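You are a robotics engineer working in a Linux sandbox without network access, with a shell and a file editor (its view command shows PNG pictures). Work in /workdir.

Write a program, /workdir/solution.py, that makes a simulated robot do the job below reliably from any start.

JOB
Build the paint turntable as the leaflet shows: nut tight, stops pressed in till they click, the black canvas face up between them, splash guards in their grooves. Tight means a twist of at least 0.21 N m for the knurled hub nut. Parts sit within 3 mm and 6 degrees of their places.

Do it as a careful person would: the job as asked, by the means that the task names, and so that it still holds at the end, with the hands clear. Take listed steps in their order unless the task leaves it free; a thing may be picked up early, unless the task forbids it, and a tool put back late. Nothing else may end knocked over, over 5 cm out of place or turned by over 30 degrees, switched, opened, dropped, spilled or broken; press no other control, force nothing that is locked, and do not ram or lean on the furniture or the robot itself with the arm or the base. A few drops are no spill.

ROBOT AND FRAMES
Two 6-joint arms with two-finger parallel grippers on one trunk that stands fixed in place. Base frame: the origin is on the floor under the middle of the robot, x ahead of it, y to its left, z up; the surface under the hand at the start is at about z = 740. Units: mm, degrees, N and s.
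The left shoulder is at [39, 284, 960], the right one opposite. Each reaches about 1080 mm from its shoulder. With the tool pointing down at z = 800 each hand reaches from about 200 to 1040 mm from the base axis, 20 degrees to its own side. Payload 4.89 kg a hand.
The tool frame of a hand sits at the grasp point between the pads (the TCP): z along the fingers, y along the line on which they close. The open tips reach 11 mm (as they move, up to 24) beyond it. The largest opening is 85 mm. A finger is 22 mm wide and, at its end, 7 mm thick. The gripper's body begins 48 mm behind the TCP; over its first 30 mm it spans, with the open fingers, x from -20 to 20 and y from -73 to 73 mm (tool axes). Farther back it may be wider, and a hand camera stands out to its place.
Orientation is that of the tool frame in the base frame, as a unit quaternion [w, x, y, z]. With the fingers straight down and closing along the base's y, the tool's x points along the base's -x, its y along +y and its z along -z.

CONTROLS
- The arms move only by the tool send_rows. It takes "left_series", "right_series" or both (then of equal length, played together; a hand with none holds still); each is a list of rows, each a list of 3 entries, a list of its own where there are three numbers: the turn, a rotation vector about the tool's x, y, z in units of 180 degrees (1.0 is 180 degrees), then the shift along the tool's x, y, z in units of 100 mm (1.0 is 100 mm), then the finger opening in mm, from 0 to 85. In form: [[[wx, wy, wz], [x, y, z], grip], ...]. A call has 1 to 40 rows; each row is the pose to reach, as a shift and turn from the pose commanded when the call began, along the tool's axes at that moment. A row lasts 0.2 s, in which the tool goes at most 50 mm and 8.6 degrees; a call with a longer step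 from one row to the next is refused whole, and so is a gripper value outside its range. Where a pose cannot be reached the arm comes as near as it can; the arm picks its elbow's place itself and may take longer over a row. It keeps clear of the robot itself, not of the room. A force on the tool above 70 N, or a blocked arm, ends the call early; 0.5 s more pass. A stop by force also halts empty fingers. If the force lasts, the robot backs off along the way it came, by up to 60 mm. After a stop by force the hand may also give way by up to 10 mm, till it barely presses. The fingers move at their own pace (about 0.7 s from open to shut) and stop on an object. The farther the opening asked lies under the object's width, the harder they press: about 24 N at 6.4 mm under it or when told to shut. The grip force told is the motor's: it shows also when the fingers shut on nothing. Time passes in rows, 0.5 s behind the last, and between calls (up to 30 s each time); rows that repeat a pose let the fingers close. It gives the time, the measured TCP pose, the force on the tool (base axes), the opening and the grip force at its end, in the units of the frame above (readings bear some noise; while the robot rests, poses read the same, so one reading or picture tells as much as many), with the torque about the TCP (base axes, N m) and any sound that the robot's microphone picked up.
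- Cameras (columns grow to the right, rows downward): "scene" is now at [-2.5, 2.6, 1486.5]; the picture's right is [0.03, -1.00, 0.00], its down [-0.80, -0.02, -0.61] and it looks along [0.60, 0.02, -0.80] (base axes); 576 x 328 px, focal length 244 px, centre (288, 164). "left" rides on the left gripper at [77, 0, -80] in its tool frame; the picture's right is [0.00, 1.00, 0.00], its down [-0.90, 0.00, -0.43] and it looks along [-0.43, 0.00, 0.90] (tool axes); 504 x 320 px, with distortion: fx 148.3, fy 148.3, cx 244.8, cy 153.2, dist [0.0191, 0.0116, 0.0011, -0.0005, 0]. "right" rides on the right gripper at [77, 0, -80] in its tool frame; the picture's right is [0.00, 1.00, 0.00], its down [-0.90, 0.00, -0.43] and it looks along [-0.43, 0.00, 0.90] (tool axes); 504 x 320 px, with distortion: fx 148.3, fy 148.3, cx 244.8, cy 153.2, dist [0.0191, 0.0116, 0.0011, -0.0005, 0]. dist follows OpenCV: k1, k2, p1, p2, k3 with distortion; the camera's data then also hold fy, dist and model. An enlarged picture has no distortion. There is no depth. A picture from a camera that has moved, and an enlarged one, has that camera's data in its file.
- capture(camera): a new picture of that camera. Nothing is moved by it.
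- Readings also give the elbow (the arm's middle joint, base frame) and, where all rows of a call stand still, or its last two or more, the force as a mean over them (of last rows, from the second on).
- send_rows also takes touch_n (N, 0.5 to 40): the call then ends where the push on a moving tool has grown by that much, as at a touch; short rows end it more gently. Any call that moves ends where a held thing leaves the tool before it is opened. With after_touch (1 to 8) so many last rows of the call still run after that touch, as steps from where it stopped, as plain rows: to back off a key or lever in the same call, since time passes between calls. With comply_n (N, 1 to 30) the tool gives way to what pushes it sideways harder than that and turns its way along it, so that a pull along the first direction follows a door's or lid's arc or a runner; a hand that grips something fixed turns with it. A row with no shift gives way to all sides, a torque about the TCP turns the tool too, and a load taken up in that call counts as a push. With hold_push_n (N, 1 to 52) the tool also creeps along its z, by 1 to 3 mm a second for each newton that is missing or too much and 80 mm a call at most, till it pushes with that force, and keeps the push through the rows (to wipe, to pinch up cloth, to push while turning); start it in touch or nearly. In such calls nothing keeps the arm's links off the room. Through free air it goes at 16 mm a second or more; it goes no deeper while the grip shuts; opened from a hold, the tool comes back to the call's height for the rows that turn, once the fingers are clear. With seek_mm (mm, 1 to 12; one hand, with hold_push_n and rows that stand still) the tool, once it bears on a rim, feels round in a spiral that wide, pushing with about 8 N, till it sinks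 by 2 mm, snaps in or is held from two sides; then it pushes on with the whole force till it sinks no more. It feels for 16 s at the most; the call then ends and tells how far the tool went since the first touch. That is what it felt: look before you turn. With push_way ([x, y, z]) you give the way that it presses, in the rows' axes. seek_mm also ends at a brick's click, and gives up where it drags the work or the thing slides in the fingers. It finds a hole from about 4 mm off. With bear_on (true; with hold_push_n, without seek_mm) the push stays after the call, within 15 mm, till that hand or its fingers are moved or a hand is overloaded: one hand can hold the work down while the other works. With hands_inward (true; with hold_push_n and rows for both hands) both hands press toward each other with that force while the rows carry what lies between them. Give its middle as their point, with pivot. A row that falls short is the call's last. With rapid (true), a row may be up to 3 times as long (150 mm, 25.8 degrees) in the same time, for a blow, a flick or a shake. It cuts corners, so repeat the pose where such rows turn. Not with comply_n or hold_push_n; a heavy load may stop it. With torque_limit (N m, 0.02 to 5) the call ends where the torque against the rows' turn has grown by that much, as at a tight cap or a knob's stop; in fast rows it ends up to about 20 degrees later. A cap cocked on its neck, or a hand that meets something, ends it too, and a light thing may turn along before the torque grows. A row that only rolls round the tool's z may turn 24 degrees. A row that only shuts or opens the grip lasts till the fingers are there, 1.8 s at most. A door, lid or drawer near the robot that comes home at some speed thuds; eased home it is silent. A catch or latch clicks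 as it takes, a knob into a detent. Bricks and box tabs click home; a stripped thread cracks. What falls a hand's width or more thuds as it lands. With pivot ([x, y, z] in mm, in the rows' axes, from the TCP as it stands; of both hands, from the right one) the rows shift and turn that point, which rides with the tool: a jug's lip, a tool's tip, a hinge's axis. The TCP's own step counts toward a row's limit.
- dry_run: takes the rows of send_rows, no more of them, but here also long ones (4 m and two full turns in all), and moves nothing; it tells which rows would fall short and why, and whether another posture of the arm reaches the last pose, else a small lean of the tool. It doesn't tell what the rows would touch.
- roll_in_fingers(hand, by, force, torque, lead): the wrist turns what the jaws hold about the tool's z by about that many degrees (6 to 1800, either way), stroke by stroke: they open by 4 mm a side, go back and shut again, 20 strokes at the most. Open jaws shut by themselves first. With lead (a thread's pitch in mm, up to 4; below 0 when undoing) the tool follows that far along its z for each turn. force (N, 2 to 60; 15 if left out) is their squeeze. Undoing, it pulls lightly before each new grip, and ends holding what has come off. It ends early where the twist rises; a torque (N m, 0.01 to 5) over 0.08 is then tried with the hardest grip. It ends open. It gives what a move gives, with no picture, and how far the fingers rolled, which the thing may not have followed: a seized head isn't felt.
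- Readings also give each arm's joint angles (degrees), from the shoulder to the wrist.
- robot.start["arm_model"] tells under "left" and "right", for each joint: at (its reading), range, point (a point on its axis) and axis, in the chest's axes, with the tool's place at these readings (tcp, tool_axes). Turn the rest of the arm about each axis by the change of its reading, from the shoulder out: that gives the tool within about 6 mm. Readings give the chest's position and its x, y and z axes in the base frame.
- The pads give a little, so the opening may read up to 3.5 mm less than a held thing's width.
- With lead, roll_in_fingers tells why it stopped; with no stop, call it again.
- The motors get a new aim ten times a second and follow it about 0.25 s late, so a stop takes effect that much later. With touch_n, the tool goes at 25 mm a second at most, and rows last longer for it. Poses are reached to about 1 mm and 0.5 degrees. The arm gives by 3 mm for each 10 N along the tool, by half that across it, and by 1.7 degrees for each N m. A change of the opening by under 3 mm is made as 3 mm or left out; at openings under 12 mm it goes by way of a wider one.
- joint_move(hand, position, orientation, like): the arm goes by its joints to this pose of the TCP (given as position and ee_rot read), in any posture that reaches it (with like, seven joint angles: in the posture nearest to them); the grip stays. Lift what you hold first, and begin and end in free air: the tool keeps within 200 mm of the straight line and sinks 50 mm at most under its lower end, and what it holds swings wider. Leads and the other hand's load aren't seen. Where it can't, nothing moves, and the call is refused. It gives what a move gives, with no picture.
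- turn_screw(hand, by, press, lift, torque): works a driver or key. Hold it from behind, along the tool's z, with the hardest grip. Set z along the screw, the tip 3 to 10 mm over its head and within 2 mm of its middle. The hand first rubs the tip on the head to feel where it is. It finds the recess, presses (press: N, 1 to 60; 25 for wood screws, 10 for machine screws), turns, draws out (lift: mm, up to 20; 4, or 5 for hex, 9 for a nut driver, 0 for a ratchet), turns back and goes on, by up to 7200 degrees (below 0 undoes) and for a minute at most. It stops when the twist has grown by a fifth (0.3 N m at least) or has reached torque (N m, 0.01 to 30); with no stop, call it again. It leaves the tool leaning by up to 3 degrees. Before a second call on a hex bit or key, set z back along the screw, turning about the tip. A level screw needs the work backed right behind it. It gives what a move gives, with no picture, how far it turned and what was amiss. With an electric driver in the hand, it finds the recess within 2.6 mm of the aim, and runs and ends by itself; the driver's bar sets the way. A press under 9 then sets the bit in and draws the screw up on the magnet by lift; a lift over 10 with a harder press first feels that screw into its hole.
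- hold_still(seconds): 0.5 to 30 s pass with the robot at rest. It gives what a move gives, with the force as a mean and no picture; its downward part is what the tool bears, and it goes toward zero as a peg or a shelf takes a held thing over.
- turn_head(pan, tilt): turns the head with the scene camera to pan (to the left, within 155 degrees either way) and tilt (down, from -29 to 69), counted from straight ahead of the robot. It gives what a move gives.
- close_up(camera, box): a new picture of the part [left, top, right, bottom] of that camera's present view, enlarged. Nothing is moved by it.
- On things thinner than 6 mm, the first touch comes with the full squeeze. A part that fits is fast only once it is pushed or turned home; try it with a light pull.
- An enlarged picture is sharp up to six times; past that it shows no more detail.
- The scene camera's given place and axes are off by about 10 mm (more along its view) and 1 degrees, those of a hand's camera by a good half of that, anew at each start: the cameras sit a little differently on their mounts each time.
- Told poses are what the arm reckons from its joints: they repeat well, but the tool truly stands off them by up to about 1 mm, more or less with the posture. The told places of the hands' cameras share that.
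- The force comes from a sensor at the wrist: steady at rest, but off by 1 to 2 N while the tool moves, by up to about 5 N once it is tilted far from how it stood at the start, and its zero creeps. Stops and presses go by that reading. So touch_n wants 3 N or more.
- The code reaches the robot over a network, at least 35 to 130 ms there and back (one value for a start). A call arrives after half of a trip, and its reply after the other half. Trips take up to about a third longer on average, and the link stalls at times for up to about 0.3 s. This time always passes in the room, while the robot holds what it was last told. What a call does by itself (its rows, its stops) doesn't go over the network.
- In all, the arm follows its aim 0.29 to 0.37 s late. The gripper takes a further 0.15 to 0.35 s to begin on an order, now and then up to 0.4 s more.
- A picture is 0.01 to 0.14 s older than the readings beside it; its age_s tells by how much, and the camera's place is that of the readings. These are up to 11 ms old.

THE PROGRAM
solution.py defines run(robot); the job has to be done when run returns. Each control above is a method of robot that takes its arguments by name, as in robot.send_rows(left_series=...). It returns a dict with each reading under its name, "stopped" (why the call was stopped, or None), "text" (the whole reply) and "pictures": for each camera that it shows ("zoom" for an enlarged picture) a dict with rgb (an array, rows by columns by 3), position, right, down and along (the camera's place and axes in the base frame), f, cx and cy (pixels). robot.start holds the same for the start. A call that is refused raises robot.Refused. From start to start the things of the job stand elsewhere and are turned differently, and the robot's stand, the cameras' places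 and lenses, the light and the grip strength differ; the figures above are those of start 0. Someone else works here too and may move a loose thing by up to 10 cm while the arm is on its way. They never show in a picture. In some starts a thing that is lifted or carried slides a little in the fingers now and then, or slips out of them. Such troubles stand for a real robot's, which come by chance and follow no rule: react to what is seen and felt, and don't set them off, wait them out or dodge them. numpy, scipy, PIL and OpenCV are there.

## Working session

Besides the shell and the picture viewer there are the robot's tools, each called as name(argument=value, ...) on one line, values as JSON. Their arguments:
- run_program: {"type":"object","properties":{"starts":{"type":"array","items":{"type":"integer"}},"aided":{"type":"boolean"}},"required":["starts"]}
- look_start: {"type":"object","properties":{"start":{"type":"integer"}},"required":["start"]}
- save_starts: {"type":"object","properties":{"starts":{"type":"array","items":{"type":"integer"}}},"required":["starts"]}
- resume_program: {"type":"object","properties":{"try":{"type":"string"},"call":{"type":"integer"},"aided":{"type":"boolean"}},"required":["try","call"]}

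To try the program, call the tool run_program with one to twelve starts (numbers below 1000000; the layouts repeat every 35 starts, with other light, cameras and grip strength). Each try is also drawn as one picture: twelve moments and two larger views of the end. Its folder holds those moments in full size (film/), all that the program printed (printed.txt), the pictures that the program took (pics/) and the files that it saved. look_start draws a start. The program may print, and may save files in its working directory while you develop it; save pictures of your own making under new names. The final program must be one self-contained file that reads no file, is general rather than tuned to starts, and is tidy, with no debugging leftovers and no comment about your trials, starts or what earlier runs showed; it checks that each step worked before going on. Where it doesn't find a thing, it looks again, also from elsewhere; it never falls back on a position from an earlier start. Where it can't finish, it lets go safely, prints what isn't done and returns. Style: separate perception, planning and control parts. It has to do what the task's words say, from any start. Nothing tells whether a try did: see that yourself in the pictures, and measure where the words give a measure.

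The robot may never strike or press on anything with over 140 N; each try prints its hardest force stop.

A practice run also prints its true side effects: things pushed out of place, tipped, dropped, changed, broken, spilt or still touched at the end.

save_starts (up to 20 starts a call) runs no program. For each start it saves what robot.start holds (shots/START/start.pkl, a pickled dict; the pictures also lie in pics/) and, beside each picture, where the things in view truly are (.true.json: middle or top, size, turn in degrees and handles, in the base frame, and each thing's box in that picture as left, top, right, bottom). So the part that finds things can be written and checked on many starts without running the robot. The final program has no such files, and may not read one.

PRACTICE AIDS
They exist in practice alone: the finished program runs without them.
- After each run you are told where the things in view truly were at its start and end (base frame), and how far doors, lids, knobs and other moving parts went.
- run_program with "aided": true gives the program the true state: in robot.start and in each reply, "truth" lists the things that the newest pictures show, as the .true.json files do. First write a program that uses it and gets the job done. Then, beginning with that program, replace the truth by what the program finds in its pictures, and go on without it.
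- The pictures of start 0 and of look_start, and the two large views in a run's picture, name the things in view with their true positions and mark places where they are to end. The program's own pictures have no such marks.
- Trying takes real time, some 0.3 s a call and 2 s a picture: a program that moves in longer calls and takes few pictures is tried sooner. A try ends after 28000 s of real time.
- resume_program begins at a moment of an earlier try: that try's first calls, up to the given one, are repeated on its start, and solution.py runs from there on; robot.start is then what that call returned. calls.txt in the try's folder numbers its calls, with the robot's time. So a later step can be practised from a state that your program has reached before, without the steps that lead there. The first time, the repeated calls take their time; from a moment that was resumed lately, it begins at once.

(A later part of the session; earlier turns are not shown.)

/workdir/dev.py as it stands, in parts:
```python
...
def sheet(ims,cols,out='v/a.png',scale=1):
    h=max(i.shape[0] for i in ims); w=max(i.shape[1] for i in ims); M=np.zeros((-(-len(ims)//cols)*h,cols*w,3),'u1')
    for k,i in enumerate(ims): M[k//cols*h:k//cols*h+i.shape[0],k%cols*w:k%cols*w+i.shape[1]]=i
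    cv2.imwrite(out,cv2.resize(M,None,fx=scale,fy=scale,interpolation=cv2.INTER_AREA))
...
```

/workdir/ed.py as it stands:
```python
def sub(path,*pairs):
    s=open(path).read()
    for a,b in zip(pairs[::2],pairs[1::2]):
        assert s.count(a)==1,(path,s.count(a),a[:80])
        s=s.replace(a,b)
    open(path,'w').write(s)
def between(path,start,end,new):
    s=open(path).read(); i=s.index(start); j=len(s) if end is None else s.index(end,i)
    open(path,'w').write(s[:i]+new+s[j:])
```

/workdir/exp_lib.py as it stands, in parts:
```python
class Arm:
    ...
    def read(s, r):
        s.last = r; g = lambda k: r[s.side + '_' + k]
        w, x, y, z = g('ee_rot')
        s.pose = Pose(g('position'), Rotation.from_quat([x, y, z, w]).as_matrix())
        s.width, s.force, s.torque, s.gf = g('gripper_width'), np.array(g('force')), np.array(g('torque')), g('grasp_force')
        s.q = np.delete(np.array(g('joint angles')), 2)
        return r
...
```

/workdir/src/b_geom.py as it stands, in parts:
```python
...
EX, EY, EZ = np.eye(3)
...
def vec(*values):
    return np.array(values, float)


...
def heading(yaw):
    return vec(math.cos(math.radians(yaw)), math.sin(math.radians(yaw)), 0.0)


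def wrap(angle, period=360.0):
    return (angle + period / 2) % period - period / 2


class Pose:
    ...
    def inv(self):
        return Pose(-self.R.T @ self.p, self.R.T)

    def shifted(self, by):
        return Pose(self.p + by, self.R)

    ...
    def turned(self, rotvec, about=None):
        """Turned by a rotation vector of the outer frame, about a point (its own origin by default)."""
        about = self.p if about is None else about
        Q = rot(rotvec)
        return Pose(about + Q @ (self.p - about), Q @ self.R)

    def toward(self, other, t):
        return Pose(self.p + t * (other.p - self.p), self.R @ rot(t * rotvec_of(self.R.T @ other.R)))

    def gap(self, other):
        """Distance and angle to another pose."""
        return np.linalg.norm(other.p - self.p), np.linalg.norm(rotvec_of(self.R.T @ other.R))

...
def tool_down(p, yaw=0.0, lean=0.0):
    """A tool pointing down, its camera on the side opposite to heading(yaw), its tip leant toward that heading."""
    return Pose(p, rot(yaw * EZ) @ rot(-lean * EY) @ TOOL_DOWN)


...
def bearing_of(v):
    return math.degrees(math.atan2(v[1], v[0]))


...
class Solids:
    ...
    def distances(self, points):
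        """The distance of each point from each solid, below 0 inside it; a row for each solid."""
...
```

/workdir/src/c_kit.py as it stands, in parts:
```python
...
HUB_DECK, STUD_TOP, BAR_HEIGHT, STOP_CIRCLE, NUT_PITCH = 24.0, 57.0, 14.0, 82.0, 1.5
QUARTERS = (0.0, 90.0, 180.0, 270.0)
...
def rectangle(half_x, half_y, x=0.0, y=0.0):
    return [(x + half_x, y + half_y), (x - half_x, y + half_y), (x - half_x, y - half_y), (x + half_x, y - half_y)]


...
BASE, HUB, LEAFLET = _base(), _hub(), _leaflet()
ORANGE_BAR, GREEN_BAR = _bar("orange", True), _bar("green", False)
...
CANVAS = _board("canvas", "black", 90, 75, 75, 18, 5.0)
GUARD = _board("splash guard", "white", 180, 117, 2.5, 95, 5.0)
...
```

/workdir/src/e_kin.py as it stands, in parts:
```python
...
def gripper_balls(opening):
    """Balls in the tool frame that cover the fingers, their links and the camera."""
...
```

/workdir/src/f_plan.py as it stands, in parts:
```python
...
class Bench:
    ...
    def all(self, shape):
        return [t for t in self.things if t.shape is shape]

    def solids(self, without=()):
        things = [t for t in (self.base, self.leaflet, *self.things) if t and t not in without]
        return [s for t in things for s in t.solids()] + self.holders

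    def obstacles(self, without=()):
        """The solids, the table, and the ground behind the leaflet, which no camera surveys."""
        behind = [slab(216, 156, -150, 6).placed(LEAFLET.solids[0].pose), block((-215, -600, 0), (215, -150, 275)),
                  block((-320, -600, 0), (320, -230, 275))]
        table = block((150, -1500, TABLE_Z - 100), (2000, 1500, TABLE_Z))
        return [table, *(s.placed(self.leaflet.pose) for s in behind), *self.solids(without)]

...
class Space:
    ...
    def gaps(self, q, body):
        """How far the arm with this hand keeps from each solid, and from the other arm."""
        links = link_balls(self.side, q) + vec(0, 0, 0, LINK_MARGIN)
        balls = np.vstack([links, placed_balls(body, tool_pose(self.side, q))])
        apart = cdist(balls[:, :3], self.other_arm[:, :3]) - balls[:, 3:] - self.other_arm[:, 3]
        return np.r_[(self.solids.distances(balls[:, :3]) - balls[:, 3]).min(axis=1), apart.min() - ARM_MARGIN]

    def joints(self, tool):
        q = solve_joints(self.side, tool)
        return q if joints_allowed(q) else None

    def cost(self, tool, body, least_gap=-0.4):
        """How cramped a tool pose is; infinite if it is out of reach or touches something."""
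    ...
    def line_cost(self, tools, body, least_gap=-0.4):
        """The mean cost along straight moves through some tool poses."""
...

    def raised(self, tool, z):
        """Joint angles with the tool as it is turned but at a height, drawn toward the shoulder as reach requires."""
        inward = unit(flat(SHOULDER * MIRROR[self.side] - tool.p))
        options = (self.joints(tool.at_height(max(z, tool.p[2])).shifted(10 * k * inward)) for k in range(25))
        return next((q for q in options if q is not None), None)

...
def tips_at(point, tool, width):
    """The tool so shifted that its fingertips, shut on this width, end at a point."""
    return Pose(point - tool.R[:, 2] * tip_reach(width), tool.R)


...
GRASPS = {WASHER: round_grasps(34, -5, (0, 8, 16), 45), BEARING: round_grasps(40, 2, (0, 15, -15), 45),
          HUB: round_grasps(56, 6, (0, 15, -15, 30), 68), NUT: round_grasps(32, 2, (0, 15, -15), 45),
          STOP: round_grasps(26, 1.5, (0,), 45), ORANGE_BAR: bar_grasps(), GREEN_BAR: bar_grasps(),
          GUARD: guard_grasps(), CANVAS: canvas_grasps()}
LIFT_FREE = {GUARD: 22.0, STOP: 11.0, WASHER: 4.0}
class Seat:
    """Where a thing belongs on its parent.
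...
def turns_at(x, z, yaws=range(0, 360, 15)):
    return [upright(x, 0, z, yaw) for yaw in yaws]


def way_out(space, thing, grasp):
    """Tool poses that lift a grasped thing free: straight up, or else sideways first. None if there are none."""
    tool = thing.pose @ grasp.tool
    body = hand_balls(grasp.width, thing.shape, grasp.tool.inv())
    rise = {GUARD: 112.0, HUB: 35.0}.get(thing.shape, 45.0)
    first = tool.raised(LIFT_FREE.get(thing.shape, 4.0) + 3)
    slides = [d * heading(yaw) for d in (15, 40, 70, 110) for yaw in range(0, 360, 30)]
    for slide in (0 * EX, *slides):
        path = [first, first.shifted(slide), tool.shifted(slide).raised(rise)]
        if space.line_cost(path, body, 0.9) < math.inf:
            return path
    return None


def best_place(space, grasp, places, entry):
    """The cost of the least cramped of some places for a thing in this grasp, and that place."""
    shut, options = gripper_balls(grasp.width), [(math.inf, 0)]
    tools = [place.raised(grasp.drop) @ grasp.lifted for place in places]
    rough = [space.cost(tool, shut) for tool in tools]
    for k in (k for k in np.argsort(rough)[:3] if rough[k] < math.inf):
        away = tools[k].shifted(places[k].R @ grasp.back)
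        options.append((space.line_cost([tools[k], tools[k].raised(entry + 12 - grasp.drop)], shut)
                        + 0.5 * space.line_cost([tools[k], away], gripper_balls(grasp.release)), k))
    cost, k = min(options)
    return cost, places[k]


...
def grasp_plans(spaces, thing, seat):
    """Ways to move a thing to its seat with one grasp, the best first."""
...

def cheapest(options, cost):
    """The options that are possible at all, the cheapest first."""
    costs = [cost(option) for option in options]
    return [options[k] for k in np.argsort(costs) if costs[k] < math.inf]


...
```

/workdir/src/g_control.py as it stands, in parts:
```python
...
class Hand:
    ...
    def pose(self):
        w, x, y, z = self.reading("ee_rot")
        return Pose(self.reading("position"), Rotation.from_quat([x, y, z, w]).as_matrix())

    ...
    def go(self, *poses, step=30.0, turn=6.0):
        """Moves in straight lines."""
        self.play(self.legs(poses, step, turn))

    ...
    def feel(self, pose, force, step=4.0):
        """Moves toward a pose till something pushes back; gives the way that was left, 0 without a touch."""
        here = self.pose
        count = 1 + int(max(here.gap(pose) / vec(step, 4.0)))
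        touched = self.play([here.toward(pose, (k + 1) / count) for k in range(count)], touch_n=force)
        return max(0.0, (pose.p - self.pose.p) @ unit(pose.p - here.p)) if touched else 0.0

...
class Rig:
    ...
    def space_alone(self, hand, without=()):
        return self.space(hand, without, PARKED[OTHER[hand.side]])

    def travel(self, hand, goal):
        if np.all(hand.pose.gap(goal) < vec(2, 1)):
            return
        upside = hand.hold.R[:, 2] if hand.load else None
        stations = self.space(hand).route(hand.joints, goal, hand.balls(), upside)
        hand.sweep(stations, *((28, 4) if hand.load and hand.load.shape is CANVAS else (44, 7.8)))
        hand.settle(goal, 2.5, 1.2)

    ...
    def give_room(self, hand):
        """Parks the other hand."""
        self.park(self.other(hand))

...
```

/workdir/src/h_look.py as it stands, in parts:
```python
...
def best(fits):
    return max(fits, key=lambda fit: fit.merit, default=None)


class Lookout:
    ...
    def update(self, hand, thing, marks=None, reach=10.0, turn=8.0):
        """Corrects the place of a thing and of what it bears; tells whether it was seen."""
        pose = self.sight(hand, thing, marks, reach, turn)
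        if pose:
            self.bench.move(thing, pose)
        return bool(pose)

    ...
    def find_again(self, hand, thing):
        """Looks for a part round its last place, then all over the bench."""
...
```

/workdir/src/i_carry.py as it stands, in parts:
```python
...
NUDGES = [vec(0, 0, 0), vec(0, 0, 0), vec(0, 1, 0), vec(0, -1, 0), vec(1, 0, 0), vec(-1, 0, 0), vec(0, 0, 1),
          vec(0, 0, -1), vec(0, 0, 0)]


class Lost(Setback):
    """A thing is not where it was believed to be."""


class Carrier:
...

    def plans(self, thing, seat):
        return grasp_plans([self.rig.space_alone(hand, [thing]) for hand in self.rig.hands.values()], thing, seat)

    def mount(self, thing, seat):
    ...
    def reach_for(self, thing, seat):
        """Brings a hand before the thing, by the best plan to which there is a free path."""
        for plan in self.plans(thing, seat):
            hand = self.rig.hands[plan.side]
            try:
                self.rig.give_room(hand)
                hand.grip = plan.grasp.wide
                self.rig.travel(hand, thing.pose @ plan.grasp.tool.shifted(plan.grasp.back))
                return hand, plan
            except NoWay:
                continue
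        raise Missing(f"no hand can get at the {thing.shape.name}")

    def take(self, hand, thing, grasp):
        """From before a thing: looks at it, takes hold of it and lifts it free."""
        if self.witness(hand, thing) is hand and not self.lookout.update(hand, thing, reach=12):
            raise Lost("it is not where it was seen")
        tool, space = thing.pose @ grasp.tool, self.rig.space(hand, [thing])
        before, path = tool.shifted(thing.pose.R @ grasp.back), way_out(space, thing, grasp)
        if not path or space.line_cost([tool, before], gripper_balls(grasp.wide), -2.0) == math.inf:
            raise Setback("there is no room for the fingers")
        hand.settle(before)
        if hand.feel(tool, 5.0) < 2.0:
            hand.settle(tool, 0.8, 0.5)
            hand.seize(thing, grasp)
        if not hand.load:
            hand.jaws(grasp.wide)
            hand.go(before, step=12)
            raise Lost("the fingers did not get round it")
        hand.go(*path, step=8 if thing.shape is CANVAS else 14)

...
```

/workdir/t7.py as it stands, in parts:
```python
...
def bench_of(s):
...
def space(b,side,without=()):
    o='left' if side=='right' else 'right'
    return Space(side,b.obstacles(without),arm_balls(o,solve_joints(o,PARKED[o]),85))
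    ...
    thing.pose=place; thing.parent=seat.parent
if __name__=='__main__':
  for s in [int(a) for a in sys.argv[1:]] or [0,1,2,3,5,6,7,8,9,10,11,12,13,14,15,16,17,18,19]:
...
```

```bash
cd /workdir; cat v/p1.txt | tail -2 | sed 's/np.float64//g' | cut -c1-150; cat > t12.py <<'E'
exec(open('t7.py').read().split("if __name__")[0])
def top(b,extra=()):
    im=np.full((520,560,3),255,'u1'); t=b.all(CANVAS)[0].pose.p
    px=lambda p:(int(200-(p[1]-t[1])*.7),int(190-(p[0]-t[0])*.7))
    for s in b.obstacles()[1:]:
        c=s.pose(np.array(list(itertools.product((-1,1),repeat=3)))*s.half)
        h=cv2.convexHull(np.array([px(p) for p in c],'i4')); cv2.polylines(im,[h],True,(0,0,0),1)
    for sh,col in ((ORANGE_BAR,(0,140,255)),(GREEN_BAR,(0,160,0))):
        cv2.fillConvexPoly(im,np.array([px(b.all(sh)[0].pose((*c,0))) for c in rectangle(100,12)],'i4'),col)
    return im
if __name__=='__main__':
  ims=[]
  for s in (3,7,8,11,15,17,19,9):
    b=bench_of(s); im=top(b); cv2.putText(im,str(s),(5,25),0,1,(0,0,255),2); ims.append(im)
    for sh in (ORANGE_BAR,GREEN_BAR):
        th=b.all(sh)[0]; out=[]
        for side in ('left','right'):
            sp=space(b,side,[th]); best=[]
            for g in GRASPS[sh]:
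                q=sp.joints(th.pose@g.tool)
                if q is not None: gp=sp.gaps(q,gripper_balls(g.wide)); best.append((round(float(np.delete(gp,0).min()),1),int(np.delete(gp,0).argmin())+1))
            out.append((len(best),max(best,default=None)))
        print(s,sh.name[:5],th.pose.p[:2],round(th.pose.yaw),out)
  sheet(ims,4,scale=.85)
E
python3 t12.py
```

```text
7 | ora r c1.4 l0 3/3  !! green cross arm NO PLAN | press 0 [(3.2), (1.2), (1.6)] | press 90 [(1.4), (1.6), (1.2)] | [1.9, 1.6, 1.8, inf, inf, inf] | 
8 | ora l c1.3 l9 1/3  !! green cross arm NO PLAN | press 0 [(3.2), (1.3), (1.5)] | press 90 [(1.4), (1.5), (1.3)] | [1.8, 1.6, 1.6, inf, inf, inf] | 
3 orang [ 936. -162.] 15 [(18, (15.8, 10)), (118, (33.9, 10))]
3 green [1064. -268.] 9 [(0, None), (78, (-8.0, 1))]
7 orang [ 916. -123.] 5 [(62, (40.2, 10)), (116, (43.9, 34))]
7 green [1027. -241.] -170 [(0, None), (96, (-21.8, 1))]
8 orang [946. -49.] -18 [(80, (25.3, 13)), (94, (25.3, 13))]
8 green [1045. -185.] -167 [(0, None), (78, (-37.6, 1))]
11 orang [979. -82.] -8 [(52, (29.0, 34)), (92, (18.0, 1))]
11 green [ 942. -172.] -161 [(6, (-13.9, 1)), (120, (-15.7, 1))]
15 orang [966.  73.] 19 [(90, (13.1, 34)), (64, (-5.4, 10))]
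15 green [960. -87.] -81 [(28, (30.8, 34)), (50, (-59.0, 2))]
17 orang [992. -19.] -159 [(38, (14.0, 34)), (76, (13.6, 1))]
17 green [1073. -174.] 172 [(0, None), (54, (-19.9, 1))]
19 orang [1024.  -31.] 173 [(46, (11.3, 34)), (52, (11.3, 34))]
19 green [1026. -151.] -175 [(0, None), (80, (0.5, 1))]
9 orang [1003. -178.] 156 [(18, (17.0, 34)), (88, (23.6, 1))]
9 green [ 977. -343.] 109 [(0, None), (108, (26.5, 1))]
```

View /workdir/v/a.png

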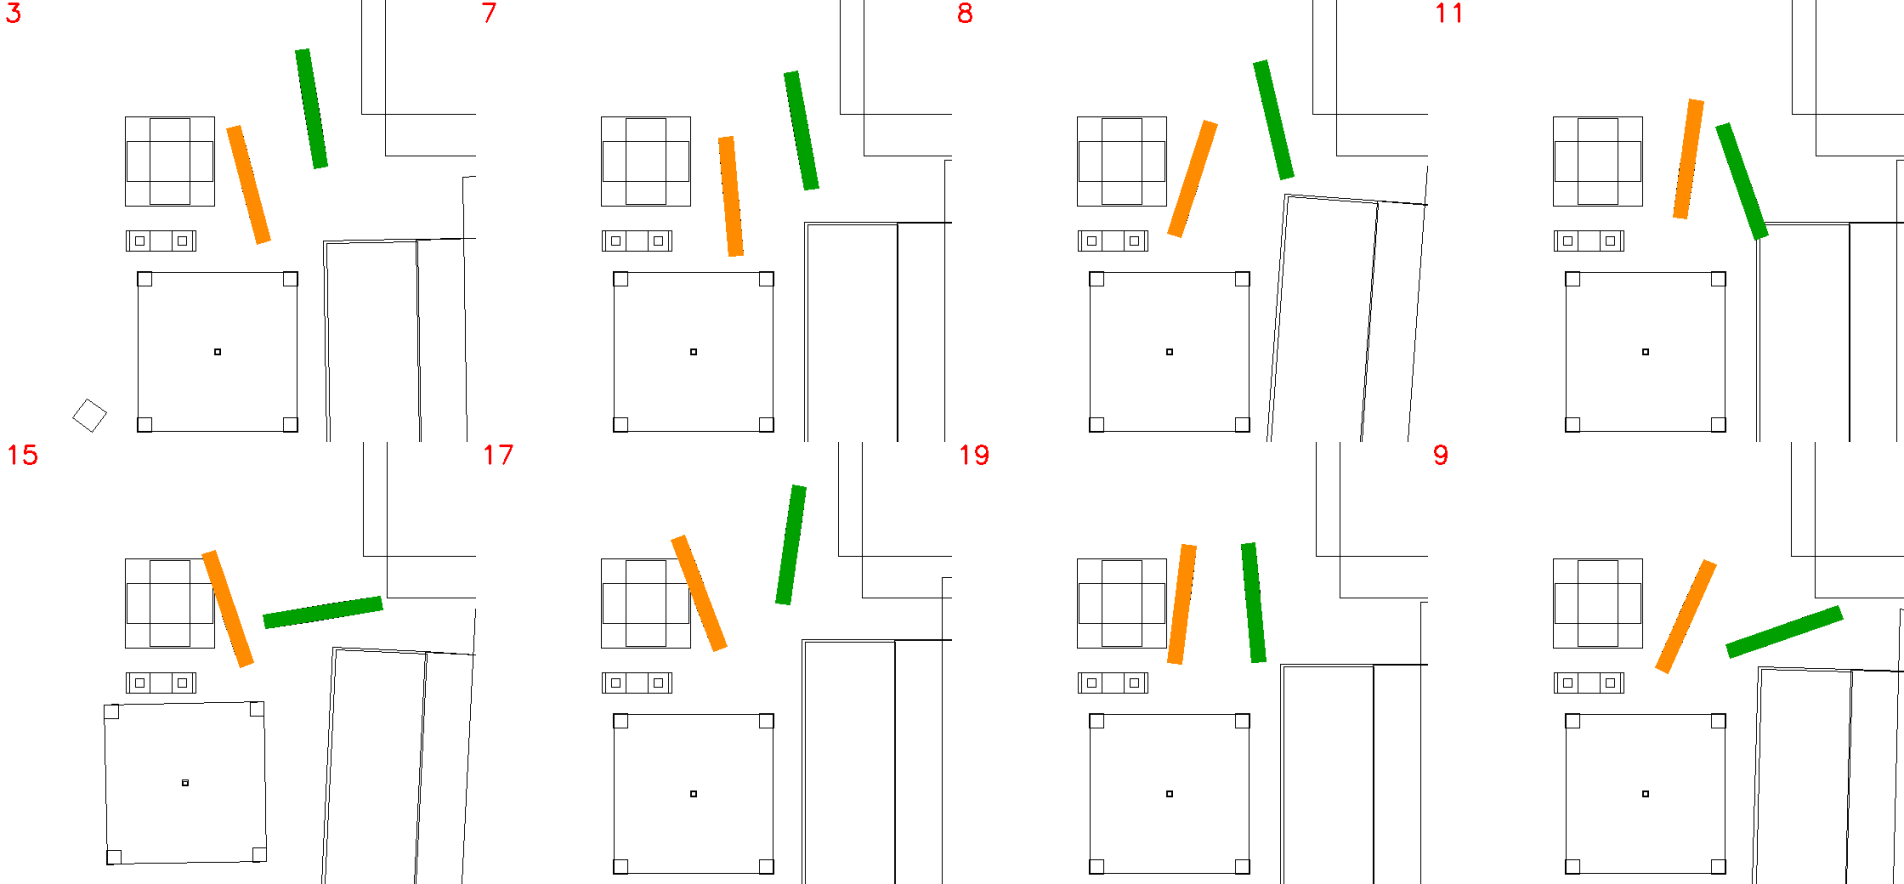

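```bash
cd /workdir; python3 - <<'E'
from ed import *
F='src/f_plan.py'
sub(F,'''    def raised(self, tool, z):''','''    def lets_pass(self, shape, poses):
        """Tells whether a thing gets through some poses without closing in on a solid."""
        steps = [a.toward(b, t) for a, b in zip(poses, poses[1:]) for t in np.linspace(0, 1, 2 + int(a.gap(b)[0] / 8))]
        gaps = (self.solids.distances(pose(shape.edges[::2, :3])).min(axis=1) for pose in steps)
        least = np.minimum(next(gaps) - 0.3, 4.0)
        return all(np.all(gap >= least) for gap in gaps)

    def raised(self, tool, z):''')
between(F,'def way_out','def best_place','''def way_out(space, thing, grasp):
    """Tool poses that lift a grasped thing free: straight up, or else sideways first. None if there are none."""
    tool, hold = thing.pose @ grasp.tool, grasp.tool.inv()
    rise = {GUARD: 112.0, HUB: 35.0}.get(thing.shape, 45.0)
    first = tool.raised(LIFT_FREE.get(thing.shape, 4.0) + 3)
    slides = [d * heading(yaw) for d in (15, 40, 70, 110) for yaw in range(0, 360, 30)]
    for slide in (0 * EX, *slides):
        path = [first, first.shifted(slide), tool.shifted(slide).raised(rise)]
        if (space.lets_pass(thing.shape, [pose @ hold for pose in path])
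                and space.line_cost(path, gripper_balls(grasp.width), 0.9) < math.inf):
            return path
    return None


''')
sub(F,'def cheapest','''def trailed(pose, spot, way):
    """Where a bar ends up that is drawn along by a spot on it and swings in behind."""
    off = math.radians(wrap(bearing_of(spot - pose.p) - bearing_of(way)))
    left = 2 * math.atan(math.tan(off / 2) * math.exp(-np.linalg.norm(way) / 130))
    return pose.turned(math.degrees(left - off) * EZ, spot).shifted(way)


def drag_plans(spaces, bar):
    """Ways (side, tool, way) to draw a bar by a fingertip on its end to where it is easily grasped, the best first."""
    def hardship(pose):
        return min(space.cost(pose @ g.tool, gripper_balls(g.wide)) + g.cost for space in spaces
                   for g in GRASPS[bar.shape][::2] if g.cost < 1)

    shut, plans = gripper_balls(0), []
    for space, spot in itertools.product(spaces, bar.pose([(x, 0, BAR_HEIGHT) for x in (91, -91)])):
        tools = [tips_at(spot + 7 * math.sin(math.radians(lean)) * EZ, tool_down(EZ, yaw).turned(lean * heading(yaw)), 0)
                 for yaw in range(0, 360, 15) for lean in (-32, -24, -16, -8, 0, 8, 16, 24, 32)]
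        tools = cheapest(tools, lambda tool: space.line_cost([tool, tool.raised(35)], shut) + (1 + tool.R[2, 2]) * 3)[:6]
        for way in (d * heading(yaw) for d in (70, 110, 150) for yaw in range(0, 360, 30)) if tools else ():
            paths = [[bar.pose, bar.pose.shifted(way)], [trailed(bar.pose, spot, t * way) for t in (0, 0.3, 0.6, 1)]]
            if all(space.lets_pass(bar.shape, path) for path in paths):
                ease = sum(min(hardship(path[-1]), 9) for path in paths) + np.linalg.norm(way) / 150
                plans += [(ease + space.line_cost([tool, tool.shifted(way), tool.shifted(way).raised(35)], shut)
                           + space.cost(tool, shut), space.side, tool, way) for tool in tools]
    return [plan[1:] for plan in cheapest(plans, lambda plan: plan[0])]


def cheapest''')
C='src/i_carry.py'
sub(C,'''        for plan in self.plans(thing, seat):
            hand =''','''        plans = self.plans(thing, seat)
        for _ in range(3):
            if thing.shape not in (ORANGE_BAR, GREEN_BAR) or any(plan.cost < CRAMPED for plan in plans):
                break
            self.draw_nearer(thing)
            plans = self.plans(thing, seat)
        for plan in plans:
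            hand =''',
'''    def take(self''','''    def draw_nearer(self, bar):
        """Draws a bar over the table, with shut fingertips on its end, to where there is more room."""
        for side, tool, way in drag_plans(self.spaces(bar), bar)[:30]:
            hand, in_bar = self.rig.hands[side], bar.pose.inv() @ tool
            try:
                self.rig.give_room(hand)
                hand.grip = 0.0
                self.rig.travel(hand, tool.raised(35))
            except NoWay:
                continue
            if self.lookout.update(hand, bar):
                tool = bar.pose @ in_bar
                hand.go(tool.raised(35))
                if hand.feel(tool.raised(-4), 3.0, 2.0):
                    pressed = hand.pose.raised(-1.8)
                    hand.go(pressed, pressed.shifted(way), step=8)
                    bar.pose = bar.pose.shifted(way).toward(trailed(bar.pose, bar.pose(in_bar.p), way), 0.5)
                hand.go(hand.pose.raised(35), step=12)
            if not self.lookout.update(hand, bar, reach=30, turn=30):
                self.lookout.find_again(hand, bar)
            return

    def take(self''',
'''    def plans(self, thing, seat):
        return grasp_plans([self.rig.space_alone(hand, [thing]) for hand in self.rig.hands.values()], thing, seat)
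''','''    def spaces(self, thing):
        return [self.rig.space_alone(hand, [thing]) for hand in self.rig.hands.values()]

    def plans(self, thing, seat):
        return grasp_plans(self.spaces(thing), thing, seat)
''',
'class Lost','CRAMPED = 4.5\n\n\nclass Lost','vec(0, 0, 0)]\n\n\nCRAMPED','vec(0, 0, 0)]\nCRAMPED')
E
cat > t13.py <<'E'
exec(open('t12.py').read().split("if __name__")[0])
ims=[]
for s in (3,7,8,17,19,15):
    b=bench_of(s); O,G=b.all(ORANGE_BAR)[0],b.all(GREEN_BAR)[0]; H=b.all(HUB)[0]; H.pose=b.base.pose.raised(30)
    t0=time.time(); P=Car(b).plans(O,Seat(H,turns_at(0,24,QUARTERS),33)); print(s,'orange',[(round(p.cost,1),p.side) for p in P[:1]],'%.0fs'%(time.time()-t0),end=' ')
    O.pose=H.pose.raised(24); t0=time.time(); sp=[space(b,x,[G]) for x in ('left','right')]
    D=drag_plans(sp,G); side,tool,way=D[0]; q=sp[side=='right'].joints(tool)
    print(len(D),side,tool.p,tool.R[:,2],way,np.sort(sp[side=='right'].gaps(q,gripper_balls(0)))[:3],'%.0fs'%(time.time()-t0),end=' ')
    im=top(b); G.pose=trailed(G.pose,tool(25*EZ),way); im=(im//2+top(b)//2); ims.append(im)
    P=Car(b).plans(G,Seat(O,turns_at(0,0,(90,270)),33)); print([(round(p.cost,1),p.side) for p in P[:1]])
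sheet(ims,3,scale=.85)
E
python3 t13.py | sed 's/np.float64//g'
```

```text
Traceback (most recent call last):
  File "/workdir/t13.py", line 1, in <module>
    exec(open('t12.py').read().split("if __name__")[0])
    ~~~~^^^^^^^^^^^^^^^^^^^^^^^^^^^^^^^^^^^^^^^^^^^^^^^
  File "<string>", line 1
    exec(open('t7.py').read().split("
                                    ^
SyntaxError: unterminated string literal (detected at line 1)
```

View /workdir/v/a.png

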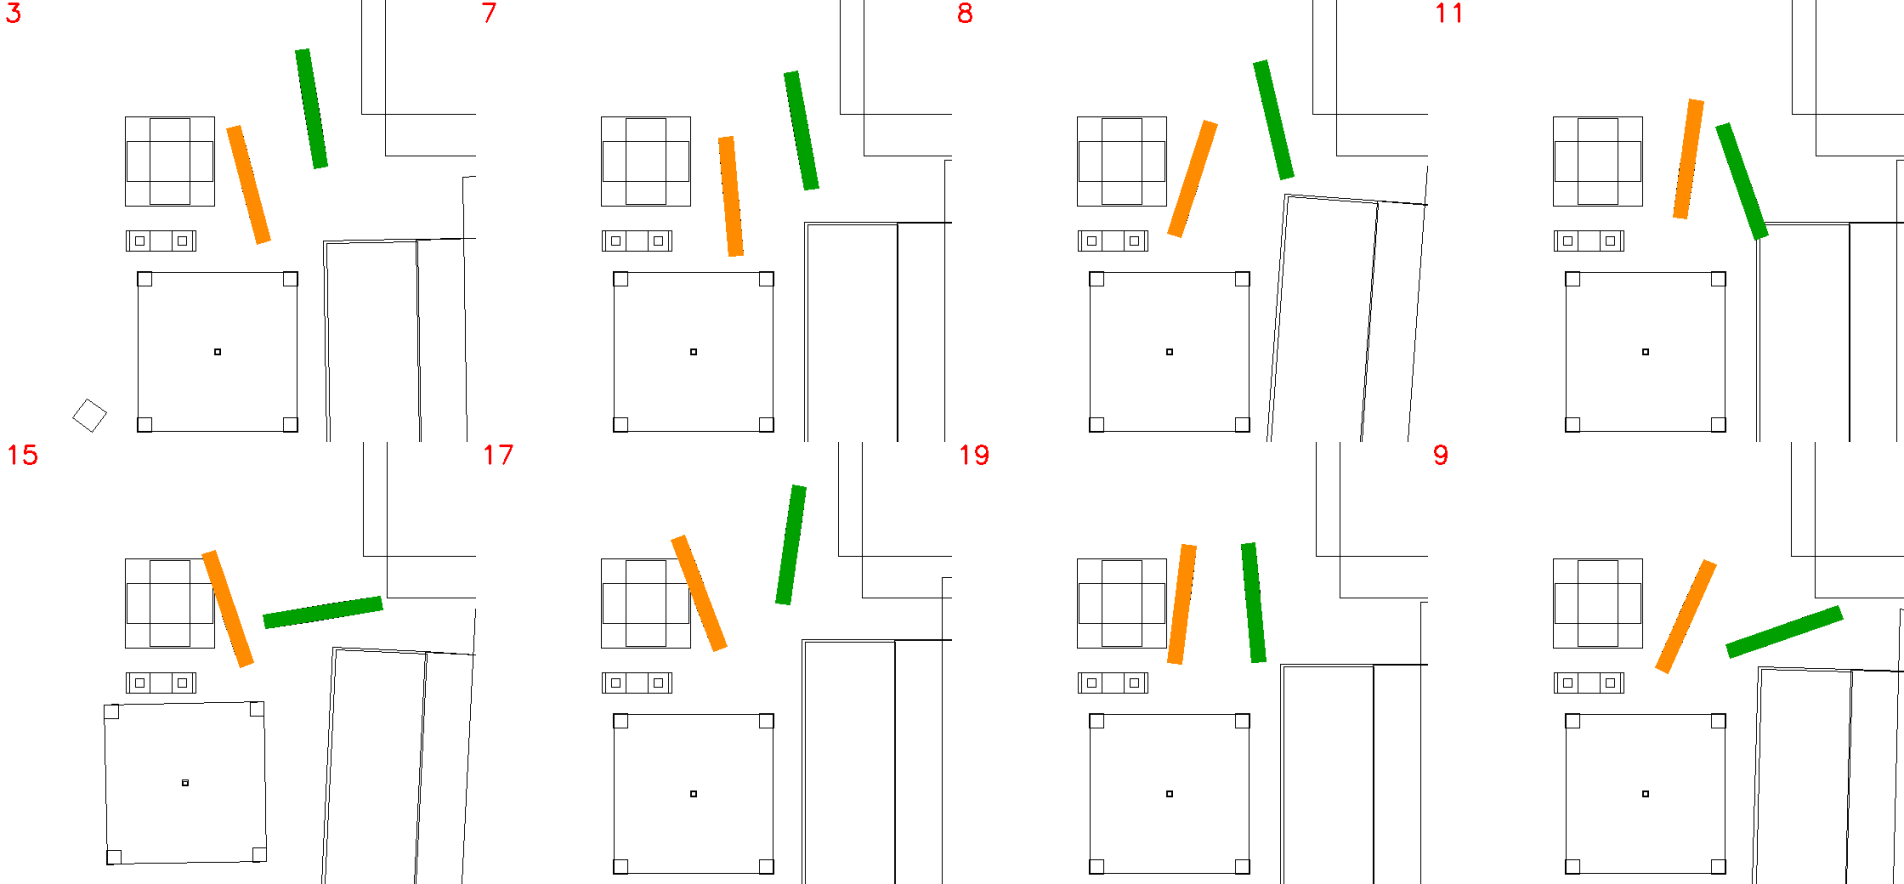

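```bash
cd /workdir && ls && wc -l src/*.py && cat t13.py && cat t12.py | head -60
```

```text
cal.pkl
dev.py
dev_tail.py
dv.py
ed.py
exp_lib.py
lib0.py
meas.py
mk_exp.sh
mont.py
pics
reach_lib.py
reach_test.py
reach_test2.py
runs
shots
solution.py
src
start0
t1.py
t10.py
t11.py
t12.py
t13.py
t2.py
t3.py
t4.py
t5.py
t6.py
t7.py
t8.py
t9.py
truth_list.py
v
   16 src/a_head.py
  159 src/b_geom.py
  172 src/c_kit.py
  263 src/d_see.py
  110 src/e_kin.py
  396 src/f_plan.py
  236 src/g_control.py
  267 src/h_look.py
  173 src/i_carry.py
  221 src/j_job.py
 2013 total
exec(open('t12.py').read().split("if __name__")[0])
ims=[]
for s in (3,7,8,17,19,15):
    b=bench_of(s); O,G=b.all(ORANGE_BAR)[0],b.all(GREEN_BAR)[0]; H=b.all(HUB)[0]; H.pose=b.base.pose.raised(30)
    t0=time.time(); P=Car(b).plans(O,Seat(H,turns_at(0,24,QUARTERS),33)); print(s,'orange',[(round(p.cost,1),p.side) for p in P[:1]],'%.0fs'%(time.time()-t0),end=' ')
    O.pose=H.pose.raised(24); t0=time.time(); sp=[space(b,x,[G]) for x in ('left','right')]
    D=drag_plans(sp,G); side,tool,way=D[0]; q=sp[side=='right'].joints(tool)
    print(len(D),side,tool.p,tool.R[:,2],way,np.sort(sp[side=='right'].gaps(q,gripper_balls(0)))[:3],'%.0fs'%(time.time()-t0),end=' ')
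    im=top(b); G.pose=trailed(G.pose,tool(25*EZ),way); im=(im//2+top(b)//2); ims.append(im)
    P=Car(b).plans(G,Seat(O,turns_at(0,0,(90,270)),33)); print([(round(p.cost,1),p.side) for p in P[:1]])
sheet(ims,3,scale=.85)
exec(open('t7.py').read().split("if __name__")[0])
def top(b,extra=()):
    im=np.full((520,560,3),255,'u1'); t=b.all(CANVAS)[0].pose.p
    px=lambda p:(int(200-(p[1]-t[1])*.7),int(190-(p[0]-t[0])*.7))
    for s in b.obstacles()[1:]:
        c=s.pose(np.array(list(itertools.product((-1,1),repeat=3)))*s.half)
        h=cv2.convexHull(np.array([px(p) for p in c],'i4')); cv2.polylines(im,[h],True,(0,0,0),1)
    for sh,col in ((ORANGE_BAR,(0,140,255)),(GREEN_BAR,(0,160,0))):
        cv2.fillConvexPoly(im,np.array([px(b.all(sh)[0].pose((*c,0))) for c in rectangle(100,12)],'i4'),col)
    return im
if __name__=='__main__':
  ims=[]
  for s in (3,7,8,11,15,17,19,9):
    b=bench_of(s); im=top(b); cv2.putText(im,str(s),(5,25),0,1,(0,0,255),2); ims.append(im)
    for sh in (ORANGE_BAR,GREEN_BAR):
        th=b.all(sh)[0]; out=[]
        for side in ('left','right'):
            sp=space(b,side,[th]); best=[]
            for g in GRASPS[sh]:
                q=sp.joints(th.pose@g.tool)
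                if q is not None: gp=sp.gaps(q,gripper_balls(g.wide)); best.append((round(float(np.delete(gp,0).min()),1),int(np.delete(gp,0).argmin())+1))
            out.append((len(best),max(best,default=None)))
        print(s,sh.name[:5],th.pose.p[:2],round(th.pose.yaw),out)
  sheet(ims,4,scale=.85)
```

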